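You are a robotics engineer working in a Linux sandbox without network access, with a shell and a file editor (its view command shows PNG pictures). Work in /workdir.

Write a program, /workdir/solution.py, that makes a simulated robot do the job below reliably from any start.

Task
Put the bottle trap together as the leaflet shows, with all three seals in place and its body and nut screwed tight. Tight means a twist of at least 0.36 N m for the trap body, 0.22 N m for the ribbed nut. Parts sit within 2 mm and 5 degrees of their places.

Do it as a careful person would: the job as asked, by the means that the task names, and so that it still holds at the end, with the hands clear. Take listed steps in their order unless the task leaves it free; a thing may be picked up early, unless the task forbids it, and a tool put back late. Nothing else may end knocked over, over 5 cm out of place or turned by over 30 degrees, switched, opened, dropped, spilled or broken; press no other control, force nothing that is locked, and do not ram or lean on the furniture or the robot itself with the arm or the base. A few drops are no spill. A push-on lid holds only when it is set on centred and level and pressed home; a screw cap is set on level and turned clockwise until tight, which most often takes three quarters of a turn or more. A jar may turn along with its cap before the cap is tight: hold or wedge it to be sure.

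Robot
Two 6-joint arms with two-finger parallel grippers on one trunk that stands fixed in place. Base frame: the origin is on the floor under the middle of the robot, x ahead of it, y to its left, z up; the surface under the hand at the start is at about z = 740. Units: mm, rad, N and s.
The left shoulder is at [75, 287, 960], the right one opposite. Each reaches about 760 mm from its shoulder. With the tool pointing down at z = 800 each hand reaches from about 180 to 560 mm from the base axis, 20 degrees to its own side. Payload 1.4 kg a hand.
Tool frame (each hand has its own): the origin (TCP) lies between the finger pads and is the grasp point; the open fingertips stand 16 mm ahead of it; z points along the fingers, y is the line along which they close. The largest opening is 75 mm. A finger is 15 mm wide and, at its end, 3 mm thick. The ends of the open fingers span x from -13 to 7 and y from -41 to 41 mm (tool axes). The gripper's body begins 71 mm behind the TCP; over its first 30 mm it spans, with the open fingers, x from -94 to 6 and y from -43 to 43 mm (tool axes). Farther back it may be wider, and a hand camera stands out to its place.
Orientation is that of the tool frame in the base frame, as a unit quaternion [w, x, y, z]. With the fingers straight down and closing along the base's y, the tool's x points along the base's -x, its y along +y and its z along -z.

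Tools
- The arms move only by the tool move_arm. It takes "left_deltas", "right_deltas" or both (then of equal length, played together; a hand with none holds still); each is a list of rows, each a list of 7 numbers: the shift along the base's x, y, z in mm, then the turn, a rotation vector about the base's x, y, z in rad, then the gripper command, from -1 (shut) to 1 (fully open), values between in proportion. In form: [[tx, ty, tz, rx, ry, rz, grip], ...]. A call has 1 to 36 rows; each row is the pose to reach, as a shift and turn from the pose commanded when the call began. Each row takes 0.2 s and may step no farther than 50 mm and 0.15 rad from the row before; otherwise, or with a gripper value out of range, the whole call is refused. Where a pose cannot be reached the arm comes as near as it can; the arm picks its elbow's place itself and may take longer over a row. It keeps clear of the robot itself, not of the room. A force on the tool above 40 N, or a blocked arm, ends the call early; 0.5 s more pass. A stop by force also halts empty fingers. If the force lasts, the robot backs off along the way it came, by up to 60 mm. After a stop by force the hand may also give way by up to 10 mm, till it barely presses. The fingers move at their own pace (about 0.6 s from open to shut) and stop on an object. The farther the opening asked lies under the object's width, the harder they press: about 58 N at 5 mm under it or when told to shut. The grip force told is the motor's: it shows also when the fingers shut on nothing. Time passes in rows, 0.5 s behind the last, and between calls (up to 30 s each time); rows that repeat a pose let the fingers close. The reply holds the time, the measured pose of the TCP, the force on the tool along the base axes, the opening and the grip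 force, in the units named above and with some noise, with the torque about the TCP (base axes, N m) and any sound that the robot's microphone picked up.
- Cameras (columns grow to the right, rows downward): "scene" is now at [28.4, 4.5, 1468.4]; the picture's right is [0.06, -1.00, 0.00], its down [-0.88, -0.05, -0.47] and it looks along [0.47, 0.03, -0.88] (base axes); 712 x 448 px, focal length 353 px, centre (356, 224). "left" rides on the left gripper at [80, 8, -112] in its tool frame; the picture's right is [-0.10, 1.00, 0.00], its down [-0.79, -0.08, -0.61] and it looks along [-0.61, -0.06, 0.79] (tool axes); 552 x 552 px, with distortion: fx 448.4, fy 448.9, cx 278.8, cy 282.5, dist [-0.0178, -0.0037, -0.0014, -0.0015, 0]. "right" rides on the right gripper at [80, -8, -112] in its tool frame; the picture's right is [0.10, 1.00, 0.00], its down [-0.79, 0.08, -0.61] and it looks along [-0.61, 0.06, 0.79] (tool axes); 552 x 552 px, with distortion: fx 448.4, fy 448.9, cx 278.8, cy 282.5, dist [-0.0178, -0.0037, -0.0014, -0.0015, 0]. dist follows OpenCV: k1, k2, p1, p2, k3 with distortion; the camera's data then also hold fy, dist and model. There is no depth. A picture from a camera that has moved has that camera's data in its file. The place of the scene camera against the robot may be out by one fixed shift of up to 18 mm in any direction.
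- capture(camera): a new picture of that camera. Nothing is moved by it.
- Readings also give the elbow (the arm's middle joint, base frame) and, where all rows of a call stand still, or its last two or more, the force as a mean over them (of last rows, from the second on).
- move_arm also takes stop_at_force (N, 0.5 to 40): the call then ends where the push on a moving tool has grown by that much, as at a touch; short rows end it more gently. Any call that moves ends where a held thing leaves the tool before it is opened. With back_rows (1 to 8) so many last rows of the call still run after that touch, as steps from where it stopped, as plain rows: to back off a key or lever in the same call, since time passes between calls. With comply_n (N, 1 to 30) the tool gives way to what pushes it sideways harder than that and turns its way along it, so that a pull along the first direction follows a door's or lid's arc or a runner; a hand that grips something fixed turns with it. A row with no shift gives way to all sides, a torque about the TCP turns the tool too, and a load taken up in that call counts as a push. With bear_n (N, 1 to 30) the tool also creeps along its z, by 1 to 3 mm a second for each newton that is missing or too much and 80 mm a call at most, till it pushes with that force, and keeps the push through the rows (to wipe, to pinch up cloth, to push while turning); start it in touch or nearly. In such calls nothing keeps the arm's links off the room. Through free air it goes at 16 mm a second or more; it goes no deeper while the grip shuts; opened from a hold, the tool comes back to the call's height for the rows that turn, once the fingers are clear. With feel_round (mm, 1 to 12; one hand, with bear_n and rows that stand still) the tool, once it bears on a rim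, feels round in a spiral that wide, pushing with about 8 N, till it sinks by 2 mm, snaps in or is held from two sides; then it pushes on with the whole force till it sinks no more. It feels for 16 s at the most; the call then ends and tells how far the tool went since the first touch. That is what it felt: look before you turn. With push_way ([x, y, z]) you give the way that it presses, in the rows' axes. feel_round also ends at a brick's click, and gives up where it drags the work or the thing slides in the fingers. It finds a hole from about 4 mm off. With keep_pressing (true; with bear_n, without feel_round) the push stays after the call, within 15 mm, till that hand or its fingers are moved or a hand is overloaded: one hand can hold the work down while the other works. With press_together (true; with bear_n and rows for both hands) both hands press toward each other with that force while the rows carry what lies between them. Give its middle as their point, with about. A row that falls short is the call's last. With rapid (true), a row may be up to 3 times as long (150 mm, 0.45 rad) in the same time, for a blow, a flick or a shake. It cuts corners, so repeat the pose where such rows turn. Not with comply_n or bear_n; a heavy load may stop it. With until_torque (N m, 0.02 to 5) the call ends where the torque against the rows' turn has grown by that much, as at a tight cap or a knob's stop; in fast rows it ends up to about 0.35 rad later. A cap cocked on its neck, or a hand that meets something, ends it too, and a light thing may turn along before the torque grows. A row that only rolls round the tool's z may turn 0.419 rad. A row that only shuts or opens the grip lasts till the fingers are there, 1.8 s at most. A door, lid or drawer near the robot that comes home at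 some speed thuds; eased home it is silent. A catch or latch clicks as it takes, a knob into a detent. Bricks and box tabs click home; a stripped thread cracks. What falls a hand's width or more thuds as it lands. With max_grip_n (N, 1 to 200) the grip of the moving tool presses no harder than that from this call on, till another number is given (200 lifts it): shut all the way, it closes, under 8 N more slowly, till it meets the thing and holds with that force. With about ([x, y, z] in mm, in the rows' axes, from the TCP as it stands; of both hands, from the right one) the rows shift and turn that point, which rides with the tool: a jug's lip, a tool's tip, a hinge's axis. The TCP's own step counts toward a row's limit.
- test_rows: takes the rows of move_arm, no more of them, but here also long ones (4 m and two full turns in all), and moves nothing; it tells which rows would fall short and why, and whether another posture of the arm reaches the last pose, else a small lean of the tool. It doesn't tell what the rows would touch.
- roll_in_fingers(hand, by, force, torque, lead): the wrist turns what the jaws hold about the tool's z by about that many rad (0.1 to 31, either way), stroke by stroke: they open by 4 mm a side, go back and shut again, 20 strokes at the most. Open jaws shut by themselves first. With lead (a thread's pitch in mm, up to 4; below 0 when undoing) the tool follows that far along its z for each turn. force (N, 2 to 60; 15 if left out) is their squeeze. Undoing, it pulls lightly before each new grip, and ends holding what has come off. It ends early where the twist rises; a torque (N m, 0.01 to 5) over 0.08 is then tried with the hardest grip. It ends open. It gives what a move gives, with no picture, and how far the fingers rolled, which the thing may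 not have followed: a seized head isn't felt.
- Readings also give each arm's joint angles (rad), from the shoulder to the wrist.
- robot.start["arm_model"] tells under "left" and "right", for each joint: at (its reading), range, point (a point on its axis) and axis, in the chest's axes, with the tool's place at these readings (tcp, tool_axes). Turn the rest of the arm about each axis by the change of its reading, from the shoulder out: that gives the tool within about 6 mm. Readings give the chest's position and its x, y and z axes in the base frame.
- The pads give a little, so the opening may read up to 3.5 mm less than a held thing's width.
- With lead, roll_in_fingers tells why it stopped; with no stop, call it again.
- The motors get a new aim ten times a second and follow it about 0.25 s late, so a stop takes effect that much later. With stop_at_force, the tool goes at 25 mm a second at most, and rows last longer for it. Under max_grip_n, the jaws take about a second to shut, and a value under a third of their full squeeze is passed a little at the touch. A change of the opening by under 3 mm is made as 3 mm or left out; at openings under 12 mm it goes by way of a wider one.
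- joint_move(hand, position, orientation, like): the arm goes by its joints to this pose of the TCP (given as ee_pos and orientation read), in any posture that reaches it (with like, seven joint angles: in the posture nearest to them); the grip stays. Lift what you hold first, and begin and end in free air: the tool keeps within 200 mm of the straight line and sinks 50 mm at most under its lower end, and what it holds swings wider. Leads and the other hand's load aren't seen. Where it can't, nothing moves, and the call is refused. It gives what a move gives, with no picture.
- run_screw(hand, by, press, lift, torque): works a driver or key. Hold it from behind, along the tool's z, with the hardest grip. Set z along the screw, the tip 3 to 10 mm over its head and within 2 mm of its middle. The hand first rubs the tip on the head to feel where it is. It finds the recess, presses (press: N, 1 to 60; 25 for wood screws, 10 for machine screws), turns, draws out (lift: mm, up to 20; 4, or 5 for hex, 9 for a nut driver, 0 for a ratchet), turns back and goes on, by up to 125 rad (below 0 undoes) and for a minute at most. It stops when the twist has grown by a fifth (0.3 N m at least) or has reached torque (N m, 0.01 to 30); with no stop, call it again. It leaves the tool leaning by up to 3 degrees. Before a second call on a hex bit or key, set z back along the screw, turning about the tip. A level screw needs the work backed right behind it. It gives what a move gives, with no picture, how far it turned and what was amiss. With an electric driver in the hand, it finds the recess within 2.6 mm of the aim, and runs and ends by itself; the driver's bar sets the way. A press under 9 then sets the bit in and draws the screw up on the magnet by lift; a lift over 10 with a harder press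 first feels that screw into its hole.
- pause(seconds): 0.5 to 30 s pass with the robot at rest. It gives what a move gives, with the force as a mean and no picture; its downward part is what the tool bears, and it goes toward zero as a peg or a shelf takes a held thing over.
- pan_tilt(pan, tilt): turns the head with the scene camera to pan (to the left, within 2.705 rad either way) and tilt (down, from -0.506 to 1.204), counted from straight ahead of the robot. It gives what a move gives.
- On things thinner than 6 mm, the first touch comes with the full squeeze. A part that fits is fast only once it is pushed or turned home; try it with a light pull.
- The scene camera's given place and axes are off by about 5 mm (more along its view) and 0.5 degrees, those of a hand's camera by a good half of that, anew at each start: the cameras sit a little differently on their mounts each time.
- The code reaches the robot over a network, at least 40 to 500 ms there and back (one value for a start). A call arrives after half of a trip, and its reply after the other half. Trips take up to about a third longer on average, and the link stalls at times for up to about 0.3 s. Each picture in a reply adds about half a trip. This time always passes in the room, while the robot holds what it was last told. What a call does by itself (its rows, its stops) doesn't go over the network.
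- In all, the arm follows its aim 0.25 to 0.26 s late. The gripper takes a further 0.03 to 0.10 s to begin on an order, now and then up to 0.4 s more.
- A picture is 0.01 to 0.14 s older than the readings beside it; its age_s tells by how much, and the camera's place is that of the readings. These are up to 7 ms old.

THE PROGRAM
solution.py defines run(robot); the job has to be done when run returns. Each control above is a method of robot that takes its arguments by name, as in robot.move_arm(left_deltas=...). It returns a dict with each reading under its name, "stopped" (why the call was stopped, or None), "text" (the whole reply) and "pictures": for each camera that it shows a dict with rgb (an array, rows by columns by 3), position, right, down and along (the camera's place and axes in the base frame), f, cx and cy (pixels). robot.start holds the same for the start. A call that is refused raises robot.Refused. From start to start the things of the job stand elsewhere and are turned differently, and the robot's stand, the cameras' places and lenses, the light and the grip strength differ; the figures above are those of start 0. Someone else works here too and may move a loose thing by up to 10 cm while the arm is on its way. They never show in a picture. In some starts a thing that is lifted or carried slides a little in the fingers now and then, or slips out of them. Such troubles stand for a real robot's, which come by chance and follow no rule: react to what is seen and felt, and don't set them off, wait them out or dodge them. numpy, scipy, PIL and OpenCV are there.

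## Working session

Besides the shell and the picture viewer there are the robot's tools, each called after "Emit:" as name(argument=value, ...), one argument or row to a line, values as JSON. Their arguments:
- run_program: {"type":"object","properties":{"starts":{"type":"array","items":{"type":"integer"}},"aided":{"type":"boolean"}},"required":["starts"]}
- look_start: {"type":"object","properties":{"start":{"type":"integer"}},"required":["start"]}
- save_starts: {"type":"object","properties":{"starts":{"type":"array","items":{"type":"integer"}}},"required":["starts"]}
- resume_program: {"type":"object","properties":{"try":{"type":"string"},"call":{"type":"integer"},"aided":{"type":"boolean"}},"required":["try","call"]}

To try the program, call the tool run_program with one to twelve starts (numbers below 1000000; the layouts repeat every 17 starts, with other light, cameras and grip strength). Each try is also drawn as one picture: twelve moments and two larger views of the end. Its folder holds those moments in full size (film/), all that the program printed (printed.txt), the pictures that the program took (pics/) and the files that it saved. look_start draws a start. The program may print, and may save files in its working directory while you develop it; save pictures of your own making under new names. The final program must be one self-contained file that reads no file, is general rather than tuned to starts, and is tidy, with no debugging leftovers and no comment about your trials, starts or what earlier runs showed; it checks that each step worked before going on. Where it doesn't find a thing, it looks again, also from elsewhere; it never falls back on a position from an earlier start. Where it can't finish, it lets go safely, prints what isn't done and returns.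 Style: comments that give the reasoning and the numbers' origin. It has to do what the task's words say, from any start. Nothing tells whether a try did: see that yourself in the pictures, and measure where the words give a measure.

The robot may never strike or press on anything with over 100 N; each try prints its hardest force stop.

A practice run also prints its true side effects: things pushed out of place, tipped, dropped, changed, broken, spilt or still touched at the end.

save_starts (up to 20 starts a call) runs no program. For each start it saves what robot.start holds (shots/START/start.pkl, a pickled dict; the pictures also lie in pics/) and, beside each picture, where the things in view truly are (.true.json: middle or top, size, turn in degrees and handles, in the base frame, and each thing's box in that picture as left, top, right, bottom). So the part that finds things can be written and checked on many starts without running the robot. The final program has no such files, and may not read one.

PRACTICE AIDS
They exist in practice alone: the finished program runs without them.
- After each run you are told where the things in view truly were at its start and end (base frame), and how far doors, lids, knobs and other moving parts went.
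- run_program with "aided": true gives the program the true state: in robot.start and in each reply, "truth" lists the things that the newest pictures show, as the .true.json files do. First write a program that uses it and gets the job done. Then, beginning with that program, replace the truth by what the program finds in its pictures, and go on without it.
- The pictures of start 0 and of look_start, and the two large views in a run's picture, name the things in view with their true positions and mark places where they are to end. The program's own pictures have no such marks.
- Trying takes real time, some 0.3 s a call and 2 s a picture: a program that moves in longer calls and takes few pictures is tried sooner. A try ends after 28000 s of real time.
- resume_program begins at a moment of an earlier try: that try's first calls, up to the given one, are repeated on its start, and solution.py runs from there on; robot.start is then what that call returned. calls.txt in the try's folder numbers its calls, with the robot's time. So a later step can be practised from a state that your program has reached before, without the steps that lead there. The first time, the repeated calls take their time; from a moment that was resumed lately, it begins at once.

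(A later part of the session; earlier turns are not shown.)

```bash
cd /workdir; cat src/f_rig.py src/g_find.py
```

```text
# ---------------------------------------------------------------------------------------------------------------
# Moving and looking.

class Dropped(Stuck):
    """A held thing has left the fingers."""


def paced(q, poses, shift, angle):
    """Rows along a fine path of joint angles, with steps up to shift (mm) and angle (rad), easing in and out."""
    steps = np.array([gap(a, b) for a, b in zip(poses[:-1], poses[1:])])
    way = np.r_[0, np.cumsum(np.maximum(np.linalg.norm(steps[:, :3], axis=1) / shift,
                                        np.linalg.norm(steps[:, 3:], axis=1) / angle) + 1e-6)]
    count, speeds = 1, np.zeros(1)
    while speeds.sum() < way[-1]:
        k = np.arange(count)  # no step under 2 mm: the arm does not answer to very small ones
        speeds, count = np.clip(np.minimum((k + 1) / 2.5, (count - k - 0.5) / 3), min(1, 2.2 / shift), 1), count + 1
    marks = np.cumsum(speeds) / speeds.sum() * way[-1]
    return np.stack([np.interp(marks, way, column) for column in q.T], axis=1)


class Rig:
    """The robot with what it knows of itself and of the room."""
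    PLATE = (-300, -410, 0), (170, 410, 895)  # the plate that carries the arms, and the trunk below it
    POLE = (-20, -50, 0), (90, 50, 1500)      # the head's mast
    WALL = 505.0                              # along the board from its middle, the wall is never nearer

    def __init__(self, robot):
        self.robot, self.world = robot, Filter()
        self.hands = [Hand(self.world, name, robot.start) for name in ("left", "right")]
        self.eyes = {hand.name: hand.eye for hand in self.hands}
        self.eyes["scene"] = Frame(self.world, GROUND, np.eye(4), np.zeros((6, 6)))
        self.board, self.leaflet = Thing(self.world, "board", BOARD), Thing(self.world, "leaflet", LEAFLET)
        self.parts = {name: Thing(self.world, name, shape) for name, shape in PARTS.items()}

    def other(self, hand):
        return self.hands[hand is self.hands[0]]

    def carried(self, hand):
        return [part for part in self.parts.values() if part.known and part.root().parent is hand]

    def cargo(self, hand):
        """Points on what the hand carries, in tool axes."""
        return np.vstack([np.zeros((0, 3))] + [moved(inv(hand.pose()) @ part.pose(), part.shape.skin)
                                               for part in self.carried(hand)])

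    # -- Room

    def distance(self, points, but=()):
        """From points to the furniture, the robot's stand and the things that lie about."""
        near = [points[..., 2] - TABLE, box_distance(points, *self.PLATE), box_distance(points, *self.POLE)]
        if self.board.known:
            near.append(self.WALL - moved(inv(self.board.pose()), points)[..., 0])
        near = np.min(near, axis=0)
        for thing in [self.board, self.leaflet, *self.parts.values()]:
            if thing.known and thing not in but and thing.root().parent is GROUND:
                local = moved(inv(thing.pose()), points)
                # Only points that can come nearer than 40 mm matter.
                close = (local[..., 2] < 55 if thing is self.board else local[..., 1] > -90 if thing is self.leaflet
                         else np.sum(local ** 2, axis=-1) < (thing.shape.reach + 90) ** 2)
                near[close] = np.minimum(near[close], thing.shape.distance(local[close]))
        return near

    def clearance(self, hand, q, opening=None, cargo=np.zeros((0, 3)), but=()):
        centres, radii = hand.balls(q, hand.opening if opening is None else opening, cargo)
        return (self.distance(centres, but) - radii).min(axis=-1)

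    def gaps_to_other(self, hand, centres, radii):
        """From balls of one arm to the other arm as it stands."""
        other = self.other(hand)
        theirs, large = other.balls(other.q, other.opening, self.cargo(other))
        squares = np.sum(centres ** 2, axis=-1)[..., None] + np.sum(theirs ** 2, axis=-1) - 2 * centres @ theirs.T
        return (np.sqrt(np.maximum(squares, 0)) - large).min(axis=-1) - radii

    def apart(self, hand, q):
        return self.gaps_to_other(hand, *hand.balls(q, hand.opening, self.cargo(hand))).min(axis=-1)

    # -- Moving

    def take_reply(self, reply):
        for hand in self.hands:
            hand.read(reply)
        self.reply = reply

    def drive(self, aims, **options):
        """Send rows of joint aims ({hand: rows}) as tool poses. Returns why it stopped early, if it did."""
        count = max(len(rows) for rows in aims.values())
        aims = {hand: np.vstack([rows] + [rows[-1]] * (count - len(rows))) for hand, rows in aims.items()}
        for part in np.array_split(np.arange(count), -(-count // 36)):
            deltas = {}
            for hand, rows in aims.items():
                start, spin, deltas[hand.name + "_deltas"] = hand.kin.forward(hand.aim)[0], np.zeros(3), []
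                for T in hand.kin.forward(rows[part])[0]:
                    short = Rotation.from_matrix(T[:3, :3] @ start[:3, :3].T).as_rotvec()
                    spin = min(short, short - 2 * np.pi * unit(short), key=lambda v: np.linalg.norm(v - spin))
                    deltas[hand.name + "_deltas"].append(np.r_[T[:3, 3] - start[:3, 3], spin, hand.grip].tolist())
            self.take_reply(self.robot.move_arm(**deltas, **options))
            stopped = self.reply["stopped"] or ("out of reach" in self.reply["text"] and "out of reach")
            for hand, rows in aims.items():
                hand.aim = hand.q if stopped else rows[part[-1]]
            if stopped:
                return stopped

    def follow(self, paths, shift=42.0, angle=0.135, free=True, **options):
        """Move along fine paths of joint angles ({hand: path}). Each joint's aim leads it by what friction holds
        it back, and by a trim for the load, which is learnt from how the moves through free air end."""
        aims = {}
        for hand, path in paths.items():
            rows, aims[hand] = paced(path, hand.kin.forward(path)[0], shift, angle), []
            for step, row in zip(np.diff(np.vstack([hand.q, rows]), axis=0), rows):
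                hand.way = np.clip(hand.way + step / (0.15 * DEG), -1, 1)
                aims[hand].append(row + hand.trim + hand.way * hand.FRICTION)
        stopped = self.drive(aims, **options)
        if stopped:
            raise Stuck(stopped)
        for hand, path in paths.items():
            if free:
                hand.trim = np.clip(0.9 * hand.trim + (0.2 if shift > 20 else 0.3) * (path[-1] - hand.q), -DEG, DEG)

    def line(self, hand, *goals):
        """Joint angles along straight lines through these true tool poses."""
        ends = [hand.pose(), *goals]
        path = hand.solve(np.array([between(a, b, share) for a, b in zip(ends[:-1], ends[1:])
                                    for share in np.linspace(0, 1, 12)]))
        if hand.kin.leeway(path[1:]).min() < min(-0.02, hand.kin.leeway(hand.q) - 0.01):
            raise Stuck("a straight move leaves the reach of the arm")
        return path

    def glide(self, hand, *goals, speed=60.0, **options):
        self.follow({hand: self.line(hand, *goals)}, shift=speed * 0.2, angle=min(0.13, speed * 0.002), **options)

    def route(self, hand, goal):
        """A smooth path to these joint angles that keeps clear of everything, or None. It is a Bezier curve in
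        joint space; its inner points are the ends raised, and then scattered more and more."""
        cargo, random = self.cargo(hand), np.random.default_rng(0)
        t = np.linspace(0, 1, 41)[:, None]
        weights = np.hstack([(1 - t) ** 3, 3 * t * (1 - t) ** 2, 3 * t * t * (1 - t), t ** 3])
        ends = np.array([hand.q, goal])
        ups = np.array([np.linalg.lstsq(hand.kin.jacobian(q) * np.r_[1, 1, 1, 50, 50, 50][:, None], np.r_[Z, 0, 0, 0],
                                        rcond=None)[0] for q in ends])
        for scatter in (0, 0.15, 0.3, 0.5, 0.7):
            heights = np.array([(a, b) for a in (0, 60, 130, 220) for b in (0, 60, 130, 220)])
            inner = ends + np.diff(ends, axis=0) * [[1], [-1]] * (heights[..., None] == 0) / 3 + heights[..., None] * ups
            inner = np.repeat(inner, 3 if scatter else 1, axis=0)
            inner = inner + scatter * random.standard_normal(inner.shape)
            paths = weights @ np.concatenate([np.tile(hand.q, (len(inner), 1, 1)), inner,
                                              np.tile(goal, (len(inner), 1, 1))], axis=1)
            paths = paths[hand.kin.leeway(paths).min(axis=1) >= min(0.02, hand.kin.leeway(ends).min() - 0.005)]
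            for path in paths[np.argsort(np.linalg.norm(np.diff(paths, axis=1), axis=2).sum(axis=1))]:
                # 25 mm to spare on the way, for the arm cuts corners; near its ends no less than it has there.
                centres, radii = hand.balls(path, max(hand.opening, 37.5 * (hand.grip + 1)), cargo)
                have = np.minimum(self.distance(centres) - radii, self.gaps_to_other(hand, centres, radii) - 15)
                need = np.min([np.minimum(have[k], 12) - 1 + 0.12 * np.linalg.norm(centres - centres[k], axis=-1)
                               for k in (0, -1)], axis=0)
                if (have >= np.minimum(need, 25)).all():
                    return path

    def travel(self, hand, goal, then=()):
        """Go to these joint angles; the other arm gives way if it would hinder that or the poses to follow."""
        other, needs = self.other(hand), np.array([goal, *(hand.solve(T) for T in then)])
        path = self.route(hand, goal) if self.apart(hand, needs).min() > 40 else None
        if path is None:
            self.park(other)
            path = self.route(hand, goal)
        if path is None:
            raise Stuck("no free way for the %s arm" % hand.name)
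        self.follow({hand: path})

    def park(self, *hands):
        """Move arms out to their own sides, where they hide nothing from the head."""
        paths = {}
        for hand in hands:
            goal = hand.solve(pose([250, hand.side * (350 + 30 * hand.side), 990], DOWN))
            if np.abs(goal - hand.q).max() > 0.1:
                paths[hand] = self.route(hand, goal)
                if paths[hand] is None:
                    raise Stuck("no free way for the %s arm" % hand.name)
        if paths:
            self.follow(paths)

    def relax(self, hand):
        """Aim the joints where they are, so that the arm does not spring when it is let go."""
        hand.way = np.zeros(6)
        self.drive({hand: np.array([hand.q + hand.trim] * 2)})

    def fingers(self, hand, opening, **options):
        hand.grip = float(np.clip(opening / 37.5 - 1, -1, 1))
        return self.drive({hand: hand.aim[None]}, **options)

    def lean(self, hand, T, force, rows=4, torque=(0, 0, 0), **options):
        """Press with this force, the tool being at pose T. The joints are springs, so each is aimed as far
        beyond as its share of the force takes; a straight line beyond would also push sideways."""
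        q = hand.solve(T)
        aim = q + hand.kin.jacobian(q).T @ np.r_[np.array(force) / 1000, torque] / hand.STIFFNESS
        shares = np.linspace(0, 1, rows + 1)[1:, None]
        return self.drive({hand: np.vstack([hand.aim + shares * (aim - hand.aim), aim, aim])}, **options)

    # -- Looking

    def picture(self, camera):
        picture = Picture(self.robot.capture(camera=camera)["pictures"][camera])
        picture.camera, picture.eye = camera, self.eyes[camera]
        return picture

    def mask(self, picture):
        view = inv(picture.eye.pose())
        for hand in self.hands:
            gripper, links = hand.hulls()
            for points in gripper + ([] if hand.name == picture.camera else links):
                picture.cover(moved(view, points), 4)

    def blockers(self, picture, but):
        view = inv(picture.eye.pose())
        return [(part.shape, view @ part.pose()) for part in self.parts.values() if part.known and part is not but]

    def measure(self, picture, thing, least=0.35):
        """Fit a thing to the picture and take that in. Returns its quality, or None if it is not in view."""
        prior, spread = self.world.expect(thing, picture.eye)
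        # The outlines are good to 0.2 mm; on a part that is half a degree, and half a percent of its distance.
        floor = spread_of(0.2, 0.1 if thing is self.board else 0.5)
        if thing is not self.board:
            floor[:3, :3] += np.outer(*[0.005 * inv(prior)[:3, 3]] * 2)
        fit = match(picture, thing.shape, prior, spread + floor, self.blockers(picture, thing))
        if fit.count < 20 or fit.share < 0.15:
            return None
        if fit.quality < least or fit.surprise > 25:
            return 0.0
        self.world.observe(thing, picture.eye, fit.pose, fit.info, fit.pull, floor)
        return fit.quality

    def look(self, camera, *things):
        """Take a picture and measure the board, these things, and the others that are in view."""
        picture = self.picture(camera)
        self.mask(picture)
        rest = [part for part in self.parts.values() if part.known and part not in things]
        return {thing: self.measure(picture, thing, 0.35 if thing not in rest else 0.5)
                for thing in [self.board, *things, *rest]}

    def calibrate_mounts(self):
        """The fingers in the first pictures tell where each camera sits on its hand."""
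        for hand in self.hands:
            prior, spread = self.world.expect(hand, hand.eye)
            fit = match(Picture(self.robot.start["pictures"][hand.name]), Fingers(hand.opening), prior, spread)
            if fit.quality > 0.5:
                self.world.observe(hand, hand.eye, fit.pose, fit.info, fit.pull, spread_of(0.3, 0.2))


# ---------------------------------------------------------------------------------------------------------------
# Finding things whose places are not known.

def yaws(count):
    return [turn(Z * 2 * np.pi * k / count) for k in range(count)]


def level_spread(T, across, height, tilt, yaw):
    """A spread given in level axes at T's origin, as one in T's own axes."""
    R = np.kron(np.eye(2), T[:3, :3].T)
    return R @ spread_of((across, across, height), (tilt, tilt, yaw)) @ R.T


def sweep(picture, view, shape, start, offsets):
    """Slide a shape's edges from pose start over these level offsets. Returns the best score and its pose."""
    outline = Outline(picture, shape, view @ start, cropped=False)
    few = slice(None, None, len(outline.pixels) // 70 + 1)
    if len(outline.pixels) < 12:
        return 0.0, start
    pixels = outline.pixels[few] + np.moveaxis(outline.flow[few, :, :3] @ (offsets @ start[:3, :3]).T, 2, 0)
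    scores = picture.support(pixels, outline.inward[few], outline.paints[few]).mean(axis=1)
    return float(scores.max()), pose(offsets[scores.argmax()]) @ start


def grid(half_x, half_y, step):
    xs, ys = (np.arange(-(half // step), half // step + 1) * step for half in (half_x, half_y))
    return np.array([(x, y, 0.0) for x in xs for y in ys])


class Finder(Rig):
    RAY = unit(np.array([0, -0.27, 1]))  # in a hand's picture, the direction that its fingers leave freest

    def viewpoint(self, hand, target, distance, wish, keep_off=None):
        """Joint angles from which the hand's camera sees the target, from about the direction wished."""
        cameras = [pose(target, around @ turn(Y * (np.pi - slant * DEG)) @ roll) @ pose(-distance * Z, swing(self.RAY, Z))
                   for around in yaws(16) for slant in (12, 25, 38, 50, 62, 74) for roll in yaws(12)]
        cameras = np.array(cameras)
        q = hand.solve(cameras @ inv(hand.eye.local))
        leeway = hand.kin.leeway(q)
        q, eyes, leeway = q[leeway > 0.03], cameras[leeway > 0.03, :3, 3], leeway[leeway > 0.03]
        room = self.clearance(hand, q, cargo=self.cargo(hand))
        if keep_off is not None:
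            room = np.minimum(room, keep_off(q))
        sight = target + np.linspace(55 / distance, 0.6, 8)[:, None, None] * (eyes - target)
        score = (unit(eyes - target) @ unit(wish) + np.minimum(leeway, 0.2) + np.minimum(room, 40) / 200
                 - 0.04 * np.linalg.norm(q - hand.q, axis=1) + np.minimum(self.distance(sight).min(axis=0), 25) / 50)
        if not (room > 20).any():
            raise Stuck("the %s camera cannot be brought there" % hand.name)
        return q[np.argmax(np.where(room > 20, score, -np.inf))]

    def overview(self, pan=0.0):
        """A picture from the head, with the arms out of the way."""
        self.park(*self.hands)
        self.take_reply(self.robot.pan_tilt(pan=pan, tilt=1.1))
        data = self.robot.capture(camera="scene")["pictures"]["scene"]
        # The task gives this camera's place as off by up to 18 + 5 mm and half a degree.
        self.eyes["scene"].reset(GROUND, camera_pose(data), spread_of(10, 0.5))
        picture = Picture(data)
        picture.camera, picture.eye = "scene", self.eyes["scene"]
        self.mask(picture)
        return picture

    def adopt(self, picture, thing, starts, spread):
        """Take the best fit from these poses, with a loose prior, as the thing's place."""
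        view = inv(picture.eye.pose())
        fit = max((match(picture, thing.shape, view @ T, spread) for T in starts), key=lambda fit: fit.quality)
        if fit.quality > 0.3:
            found = picture.eye.pose() @ fit.pose
            thing.reset(GROUND, pose(np.r_[found[:2, 3], starts[0][2, 3]], swing(found[:3, 2], Z) @ found[:3, :3]), spread)
            self.world.observe(thing, picture.eye, fit.pose, fit.info, fit.pull, spread_of(1, 0.3))
            thing.known = True

    def find_board(self, picture):
        """The board is the large brown patch. The rails tell which way round it lies."""
        camera = picture.eye.pose()
        tint = np.log((picture.rgb[..., 0] + 8) / (picture.rgb[..., 2] + 8))
        brown = cv2.morphologyEx(np.uint8(tint - np.median(tint) > 0.3), cv2.MORPH_OPEN, np.ones((3, 3)))
        v, u = np.nonzero(brown)
        rays = np.c_[(np.c_[u, v] - picture.centre) / picture.f, np.ones(len(u))] @ camera[:3, :3].T
        points = camera[:3, 3] + rays * (BOARD_TOP - camera[2, 3]) / rays[:, 2:]
        labels = cv2.connectedComponents(brown)[1][v, u]
        near = np.hypot(points[:, 0] - 400, points[:, 1]) < 350  # where both arms can work
        if near.sum() > 1000:
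            patch = np.float32(points[labels == np.bincount(labels[near]).argmax(), :2])
            middle, (width, height), degrees = cv2.minAreaRect(patch)
            starts = [pose((*middle, BOARD_TOP), turn(Z * (degrees + 90 * (width < height) + flip) * DEG))
                      for flip in (0, 180)]
            self.adopt(picture, self.board, starts, spread_of((14, 14, 0.1), (0.03, 0.03, 1.5)))

    def find_leaflet(self, picture):
        """It stands behind the board, about facing it."""
        view = inv(picture.eye.pose())
        tries = [sweep(picture, view, LEAFLET, self.board.pose() @ pose((x, y, TABLE - BOARD_TOP), turn(Z * yaw * DEG)),
                       grid(30, 30, 5)) for x in range(-120, 121, 60) for y in (190, 250, 310) for yaw in range(-18, 19, 2)]
        best = max(tries, key=lambda found: found[0])[1]
        self.adopt(picture, self.leaflet, [best], spread_of((8, 8, 0.5), (0.5, 0.1, 1.5)))

    def floor_under(self, point):
        inside = box_distance(moved(inv(self.board.pose()), point)[..., :2], -BOARD.HALF, BOARD.HALF) < 0
        return np.where(inside, BOARD_TOP, TABLE)

    def attitudes(self, part):
        """Lists of ways in which the part may lie, the likeliest first."""
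        quarter, half = turn(X * np.pi / 2), turn(X * np.pi)
        if part.name == "body":
            return [[R @ quarter @ side for R in yaws(24) for side in yaws(2)], yaws(18), [R @ half for R in yaws(18)]]
        leaning = [R @ turn(X * 18 * DEG) for R in yaws(6)]  # with one side on the board's edge or a rail
        lying = [R @ quarter for R in yaws(24)]
        if part.name in ("tube", "pipe"):
            return [[np.eye(3)], lying, [half]]
        return [[np.eye(3)], leaning, [half] + [R @ half for R in leaning] + (lying if part.shape.paint == "plain" else [])]

    def search(self, picture, part, turns, near=None):
        """The best places for a part in a picture, as (score, pose, Fit), best first."""
        view = inv(picture.eye.pose())
        tiles = moved(self.board.pose(), grid(360, 200, 90) + 10 * Y)
        if near is not None:
            tiles = near + grid(100, 100, 90)
        pixels = picture.project(moved(view, tiles))
        tiles = tiles[np.all((pixels > -30) & (pixels < picture.size + 30), axis=1)]
        found = []
        for tile in tiles:
            for R in turns:
                height = self.floor_under(tile) - (part.shape.skin @ R[2]).min()
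                found.append(sweep(picture.coarse(), view, part.shape, pose((*tile[:2], height), R), grid(45, 45, 5)))
        chosen, blockers = [], self.blockers(picture, part)
        for score, T in sorted(found, key=lambda hit: -hit[0]):
            taken = [other for other in self.parts.values() if other.known and other is not part
                     and np.linalg.norm((other.pose() - T)[:3, 3]) < 25]
            if len(chosen) < 5 and not taken and self.distance(T[None, :3, 3], self.parts.values())[0] > 0 and not any(
                    np.linalg.norm((T - other)[:3, 3]) < 15 and T[:3, 2] @ other[:3, 2] > 0.9 for other in chosen):
                chosen.append(T)
        fits = [match(picture, part.shape, view @ T, level_spread(T, 4, 5, 5, 5), blockers) for T in chosen]
        return sorted(((fit.quality * min(1, fit.share / 0.7) ** 0.5, picture.eye.pose() @ fit.pose, fit) for fit in fits),
                      key=lambda hit: -hit[0])

    def begin(self):
        """Find the board and the leaflet from the head."""
        self.calibrate_mounts()
        for pan in (0.0, 0.3, -0.3):
            picture = self.overview(pan)
            if not self.board.known:
                self.find_board(picture)
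            if self.board.known and not self.leaflet.known:
                self.find_leaflet(picture)
            if self.leaflet.known:
                return picture
        raise Stuck("the board and its leaflet were not found")

    def tour(self):
        """Pictures of the board and its margins, sector by sector, each from the nearer hand."""
        for x, y in ((210, -90), (210, 90), (0, 90), (0, -100), (-210, -90), (-210, 90)):
            target = moved(self.board.pose(), np.array([x, y, 10.0]))
            hand = self.hands[bool(target[1] < 0)]
            self.travel(hand, self.viewpoint(hand, target, 340, Z - 0.3 * X))
            picture = self.picture(hand.name)
            self.mask(picture)
            if self.measure(picture, self.board, 0.3):
                yield picture
```

```bash
cd /workdir; cat src/h_hands.py dev/xlib.py dev/devlib.py dev/mk.sh
```

```text
# ---------------------------------------------------------------------------------------------------------------
# Picking up and setting down.

class Grasp:
    """How the fingers take a part: they close across its axis, their lowest corner at height tip on it."""
    ROLLS, TILTS = np.arange(24) * 15 * DEG, np.arange(-6, 7) * 15 * DEG

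    def __init__(self, tip, width, force, wall=0.0, play=14.0):
        self.tip, self.width, self.force, self.wall = tip, width, force, wall
        self.opening = min(75.0, width + play)

    def poses(self, tilt):
        """The tool's poses in the part's axes, all round it. The pads' ends are 14 mm squares, 9 mm ahead of the TCP."""
        height = self.tip + 7 * (abs(np.sin(tilt)) + abs(np.cos(tilt)))
        return np.array([pose(rotation=turn(Z * roll)) @ pose((0, side, height), turn(Y * tilt) @ DOWN) @ pose(-9 * Z)
                         for side in {self.wall, -self.wall} for roll in self.ROLLS])


GRASPS = {
    "cup": Grasp(5.0, 60.0, 20),
    "seal": Grasp(-3.0, 3.4, 20, wall=28.35),
    "body": Grasp(28.0, 44.6, 50, play=20),
    "tube": Grasp(41.0, 37.6, 30, play=20),
    "cone": Grasp(0.0, 5.5, 20, wall=19.25),
    "nut": Grasp(-4.0, 53.0, 30),
    "pipe": Grasp(28.0, 48.0, 30, play=18),
    "washer": Grasp(-2.5, 6.6, 20, wall=17.1, play=12),
}


class Handler(Finder):
    def ease(self, hand, poses, opening, cargo=np.zeros((0, 3)), but=()):
        """How well the arm can stand at these poses: 1 with all the room and leeway wished, under 0 not at all.
        The farther a spot of the arm is from the fingertips, the less surely its place is known."""
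        q = hand.solve(poses)
        ease = np.minimum(hand.kin.leeway(q) / 0.25, 1)
        able = ease > 0
        if able.any():
            centres, radii = hand.balls(q[able], opening, cargo)
            far = np.linalg.norm(centres - (poses[able] @ [0, 0, 14, 1])[:, None, :3], axis=-1) - opening / 2
            wished = 3 + 0.15 * np.clip(far, 0, 200)
            ease[able] = np.minimum(ease[able], ((self.distance(centres, but) - radii) / wished).min(axis=-1) - 0.25)
        return ease

    def ease_of_grasps(self, hand, part, T, tilt, lift):
        """For the part at pose T: the ease of coming in along the fingers, and of moving it straight up by lift."""
        grasp = GRASPS[part.name]
        poses = T @ grasp.poses(tilt)
        ease = self.ease(hand, raised(poses, 2), grasp.opening, but=[part])
        for stage in (poses @ pose(-35 * Z), raised(poses, lift)):
            able = ease > 0
            if able.any():
                ease[able] = np.minimum(ease[able], self.ease(hand, stage[able], grasp.opening, but=[part]))
        return ease

    def settle(self, hand, T, tolerance=0.6, tries=4, back=Z):
        """Go to pose T. Every move ends about 0.5 mm off by chance, so hop back and in till one ends near enough."""
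        self.glide(hand, T)
        for _ in range(tries):
            miss = ((hand.pose() - T) @ [0, 0, 10, 1])[:3]
            self.log("settle", miss)
            if np.linalg.norm(miss * [1, 1, 0.6]) < tolerance:
                return
            self.glide(hand, pose(6 * back) @ T, T, speed=40)

    def pick(self, hand, part, G, lift=25):
        grasp = GRASPS[part.name]
        T = part.pose() @ G
        hand.grip = grasp.opening / 37.5 - 1
        self.travel(hand, hand.solve(T @ pose(-35 * Z)), [T])
        for standoff in (22, 0):
            self.log("look", self.look(hand.name, part)[part])
            self.settle(hand, part.pose() @ G @ pose(-standoff * Z), 2.0 if standoff else 0.8, back=-T[:3, 2])
        self.fingers(hand, 0, max_grip_n=grasp.force)
        self.log("gripped", hand.opening, self.reply[hand.name + "_finger_force"])
        part.hang(hand, spread_of(1.5, 2.5))
        if lift:
            self.glide(hand, raised(hand.pose(), lift))
        self.log("held", self.look(hand.name, part)[part], gap(inv(G), part.local) / SS)

    def release(self, hand, part, parent, opening):
        self.relax(hand)
        self.fingers(hand, opening)
        part.hang(parent, spread_of(1.5, 2.5))
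        self.glide(hand, hand.pose() @ pose(-35 * Z))


def best_transfer(rig,part,target,lift=25,tilts=Grasp.TILTS,hands=None):
    best=(-9,)
    for hand in hands or rig.hands:
        for tilt in tilts:
            a=rig.ease_of_grasps(hand,part,part.pose(),tilt,25)
            if a.max()<=0: continue
            b=rig.ease_of_grasps(hand,part,target,tilt,lift)
            s=min(a.max(),b.max())-.25*abs(tilt)
            if s>best[0]:
                G=GRASPS[part.name].poses(tilt)
                k=np.argmax(a+.1*hand.kin.leeway(hand.solve(part.pose()@G)))
                best=(s,hand,G[k],tilt)
    say(rig,'plan',part.name,best[0],best[1].name,best[3]/DEG)
    return best[1],best[2]
def place_roll(rig,hand,part,target,lift,but=()):
    Ts=np.array([target@pose(rotation=R)@inv(part.local) for R in yaws(36)])
    e=np.min([rig.ease(hand,s,GRASPS[part.name].opening,but=[part,*but]) for s in (raised(Ts,3),raised(Ts,lift),Ts@pose(-35*Z))],axis=0)
    k=np.argmax(e+.1*hand.kin.leeway(hand.solve(Ts)))
    say(rig,'place ease',e[k])
    return Ts[k]
def aimed(hand,part,target):
    P=part.pose()
    return pose(target[:3,3],swing(P[:3,2],target[:3,2])@P[:3,:3])@inv(part.local)
def find_site(rig,part):
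    pts=moved(rig.board.pose(),grid(230,90,10))
    room=rig.distance(pts+30*Z,but=[part,rig.board])
    others=np.min([np.linalg.norm((pts-p.pose()[:3,3])[:,:2],axis=1)-p.shape.reach for p in rig.parts.values() if p is not part and p.known],axis=0)
    fit=BOARD.fittings_distance(moved(inv(rig.board.pose()),pts))
    sc=np.minimum(others,90)+np.minimum(fit,50)*2-.3*np.maximum(np.hypot(pts[:,0]-75,np.abs(pts[:,1])-287)-280,0)-.3*np.maximum(330-pts[:,0],0)
    return pts[np.argmax(sc)]
def watch(rig,hand,target):
    other=rig.other(hand)
    cam=hand.eye.pose()[:3,3]-target
    side=unit(np.cross(Z,cam)); side*=np.sign(side[1]*other.side)
    q=rig.viewpoint(other,target,255,side+.6*Z,lambda q:rig.apart(other,q)-15)
    rig.travel(other,q)
    return other

def both(rig,hand,a,b,tag=''):
    for c in (hand,rig.other(hand)):
        r=rig.look(c.name,a,b); D=inv(a.pose())@b.pose()
        say(rig,tag,'look',c.name,r[a],r[b],D[:3,3],D[:2,2]/DEG)
def feel(rig,hand,tag=''):
    say(rig,tag,'z',hand.pose()[2,3],'F',hand.force,'M',(hand.moment*100),'J6 lag %.1f'%((hand.aim-hand.q)[5]/DEG),'open',hand.opening)
def stroke_start(rig,hand,part):
    G=GRASPS[part.name].poses(0); e=rig.ease_of_grasps(hand,part,part.pose(),0,15); q=hand.solve(part.pose()@G)
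    best=(0,0)
    for k in range(24):
        n=0
        while n<23 and e[(k-n)%24]>.15 and (n==0 or abs(q[(k-n)%24,5]-q[(k-n+1)%24,5])<1): n+=1
        best=max(best,(n,k))
    say(rig,'stroke',best,e*10)
    return G[best[1]],(best[0]-1)*15*DEG
def twist(rig,hand,axis,angle,force,step=.12,**kw):
    T=hand.pose(); n=int(abs(angle)/step)+1
    Ts=np.array([axis@pose(rotation=turn(-Z*angle*(k+1)/n))@inv(axis)@T for k in range(n)])
    q=hand.solve(Ts)
    aim=q+hand.trim+hand.kin.jacobian(q).swapaxes(1,2)@np.r_[-axis[:3,2]*force/1000,0,0,0]/hand.STIFFNESS
    return rig.drive({hand:np.vstack([aim,aim[-1:]])},**kw)
ROLLS=np.array([pose(rotation=R) for R in yaws(24)])
SIDE=pose(-8*Z,turn(Y*np.pi/2)@DOWN)@pose(-9*Z)
if SIDE[2,0]<0: SIDE=pose(-8*Z,turn(-Y*np.pi/2)@DOWN)@pose(-9*Z)
def station(rig,A,height):
    B=rig.other(A); s=A.side
    Cs=np.array([pose((x,-s*y,z),turn(Z*s*az*DEG)@turn(Y*lean*DEG)) for x in (340,380,420) for y in (0,40,80) for z in (900,940,980) for lean in (50,65) for az in (105,120,135)])
    TA=Cs[:,None]@ROLLS@pose(height*Z,DOWN); TB=Cs[:,None]@ROLLS@SIDE
    ea=np.sort(np.minimum(A.kin.leeway(A.solve(TA)),rig.ease(A,TA,70)),axis=1)[:,-13]
    eb=np.minimum(np.minimum(B.kin.leeway(B.solve(TB)),rig.ease(B,TB,75)),B.kin.leeway(B.solve(TB@pose(-70*Z))))
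    sc=np.minimum(ea,eb.max(axis=1)); k=sc.argmax(); j=eb[k].argmax()
    say(rig,'station',sc[k],Cs[k][:3,3],Cs[k][:3,2])
    return Cs[k]@ROLLS[j]
def roll_rows(hand,axis,T,angles):
    return hand.solve(np.array([axis@pose(rotation=turn(-Z*b))@inv(axis)@T for b in angles]))
def torque(rig,axis):
    return np.array([h.moment@axis[:3,2] for h in rig.hands])*100
def rel(a,b):
    D=inv(a.pose())@b.pose(); return np.r_[D[:3,3],D[:2,2]/DEG]
def hover(rig,hand,part,base,heights,tol=.6):
    for h in heights:
        both(rig,hand,base,part)
        rig.settle(hand,aimed(hand,part,base.pose()@pose(h*Z)),tol if h==heights[-1] else 1.5)
    both(rig,hand,base,part)
def fetch(rig,part,base,h,lift=25,**kw):
    target=base.pose()@pose(h*Z)
    hand,G=best_transfer(rig,part,target,**kw)
    rig.pick(hand,part,G,lift); tru(rig,part.name)
    T=place_roll(rig,hand,part,target,25)
    rig.travel(hand,hand.solve(raised(T,20)),[T])
    watch(rig,hand,base.pose()[:3,3]+(h-part.shape.half)*Z)
    return hand
def to_station(rig,A,cup,top):
    B=rig.other(A); h=(inv(cup.pose())@A.pose())[2,3]
    C=station(rig,A,h)
    TA=C@ROLLS@pose(h*Z,DOWN); q=A.solve(TA); ok=A.kin.leeway(q)>.1
    k=np.argmax(np.where(ok,q[:,5],-9))
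    rig.travel(A,q[k])
    TB=lambda:pose(cup.pose()[:3,3],swing(C[:3,2],cup.pose()[:3,2])@C[:3,:3])@SIDE
    B.grip=1
    rig.follow({B:rig.route(B,B.solve(TB()@pose(-70*Z)))})
    for s in (35,0):
        both(rig,B,cup,top)
        rig.settle(B,TB()@pose(-s*Z),2 if s else 1.2,back=-TB()[:3,2])
    rig.fingers(B,0,max_grip_n=200); feel(rig,A,'A'); feel(rig,B,'B')

# ---- development only
import pickle,time,os,traceback
np.set_printoptions(precision=1,suppress=True,linewidth=200)
NAMES={'trap cup':'cup','cup seal':'seal','trap body':'body','dip tube':'tube','cone washer':'cone','ribbed nut':'nut','inlet pipe':'pipe','flat washer':'washer','trap parts board':'board'}
SS=np.array([1,1,1,DEG,DEG,DEG])
def LOG(*a):
    with open('log.txt','a') as f: print(*[round(float(x),2) if isinstance(x,(float,np.floating)) else x for x in a],file=f)
class Recorder:
    def __init__(s,robot,limit=900,keep=True):
        s.r=robot; s.start=robot.start; s.n=0; s.limit=limit; s.truth={}; s.t=0; s.t0=time.time(); s.keep=keep; s.Refused=robot.Refused
        s.note('start',{},robot.start)
    def note(s,name,kw,r):
        s.t=r.get('time_s',s.t)
        for t in r.get('truth',[]):
            if t['name'] in NAMES: s.truth[NAMES[t['name']]]=dict(t,n=s.n)
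        if s.keep:
            with open('replies.pkl','ab') as f: pickle.dump((name,kw,dict(r)),f)
        ex=[l for l in r.get('text','').split('\n') if l and not l.startswith(('left_','right_','chest','head','time_s','left joints','right joints'))]
        if ex and name not in('capture','start'): LOG('   TEXT',s.n,ex)
    def __getattr__(s,name):
        if name.startswith('__') or name=='r': raise AttributeError(name)
        def call(**kw):
            s.n+=1
            if s.n>s.limit: raise SystemExit('too many calls')
            r=getattr(s.r,name)(**kw); s.note(name,kw,r); return r
        return call
def say(rig,*a): LOG('[%d %.0f/%.0f]'%(rig.robot.n,rig.robot.t,time.time()-rig.robot.t0),*a)
Rig.log=say
def truepose(n,t):
    if n=='board': return pose(t['centre'][:2]+[750],turn(Z*t['yaw']*DEG))
    R=turn(Z*t['yaw']*DEG)@turn(X*t['tilt']*DEG)
    return pose(t['centre']-13.5*R[:,0]*(n=='body'),R)
def priors(rig):
    tr=rig.robot.truth
    D=rig.board.pose()@inv(truepose('board',tr['board']))
    for n,p in rig.parts.items():
        if n in tr:
            T=D@truepose(n,tr[n]); p.reset(GROUND,T,level_spread(T,4,1 if n=='body' else .5,3 if n=='body' else .3,3)); p.known=True
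def tru(rig,*names):
    say(rig,'TRUTH',*['%s %s tilt %s yaw %s @%d;'%(n,t['centre'],t['tilt'],t['yaw'],t['n']) for n in names for t in [rig.robot.truth[n]]])
_mask=Rig.mask
def _keep(self,picture):
    _mask(self,picture); self.last_picture=picture
Rig.mask=_keep
_look=Rig.look
def _looked(self,camera,*things,**kw):
    r=_look(self,camera,*things,**kw); P=self.last_picture
    im=np.clip(P.rgb*(150/max(np.percentile(P.rgb,90),1)),0,255).astype(np.uint8); im=cv2.resize(im,None,fx=2,fy=2)
    view=inv(P.eye.pose())
    for t in [self.board,*self.parts.values()]:
        if t.known:
            for u,v in Outline(P,t.shape,view@t.pose(),self.blockers(P,t)).pixels:
                cv2.circle(im,(int(round(2*u+.5)),int(round(2*v+.5))),1,(0,255,0) if r.get(t) else (255,0,255),-1)
    cv2.imwrite('o%03d.jpg'%self.robot.n,im[:,:,::-1],[1,85])
    with open('looks.pkl','ab') as f: pickle.dump(dict(n=self.robot.n,camera=camera,f=P.f,centre=P.centre,rgb=P.rgb.astype(np.float16),free=np.packbits(P.free),poses={k:view@t.pose() for k,t in self.parts.items() if t.known},quality={t.name:q for t,q in r.items()}),f)
    return r
Rig.look=_looked
def frames(rig):
    d={'ground':GROUND,'board':rig.board,'leaflet':rig.leaflet,**rig.parts}
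    for h in rig.hands: d.update({h.name:h,h.name+'_base':h.base})
    d.update({k+'_eye':e for k,e in rig.eyes.items()})
    return d
def checkpoint(rig):
    F=frames(rig); name={id(v):k for k,v in F.items()}
    def pack(o): return {k:('@',name[id(v)]) if id(v) in name else v for k,v in vars(o).items() if id(v) in name or isinstance(v,(np.ndarray,float,int,bool,np.floating,np.bool_))}
    st={k:pack(o) for k,o in F.items()}; st['rig']=pack(rig)
    pickle.dump((st,rig.world.cov,rig.robot.n,rig.robot.truth),open('cp%03d.pkl'%rig.robot.n,'wb')); say(rig,'CHECKPOINT')
def restore(cls,robot,folder,call,limit=900):
    st,cov,n,truth=pickle.load(open('/workdir/runs/%s/cp%03d.pkl'%(folder,call),'rb'))
    k=folder.split('start')[1]; first=pickle.load(open('/workdir/runs/%s/start.pkl'%folder,'rb'))
    rec=Recorder(robot,limit); rec.start=first; rec.n=n; rec.truth=truth
    pickle.dump(first,open('start.pkl','wb'))
    rig=cls(rec); F=frames(rig); F['rig']=rig
    for k,d in st.items():
        for a,v in d.items(): setattr(F[k],a,F[v[1]] if isinstance(v,tuple) else v)
    rig.world.cov=cov
    return rig
def fresh(cls,robot,limit=900):
    pickle.dump(dict(robot.start),open('start.pkl','wb'))
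    return cls(Recorder(robot,limit))
#!/bin/bash
# build solution.py from the sources plus an experiment
cd /workdir; cat src/*.py dev/devlib.py "$@" > solution.py; python -c "import ast;ast.parse(open('solution.py').read())"
```

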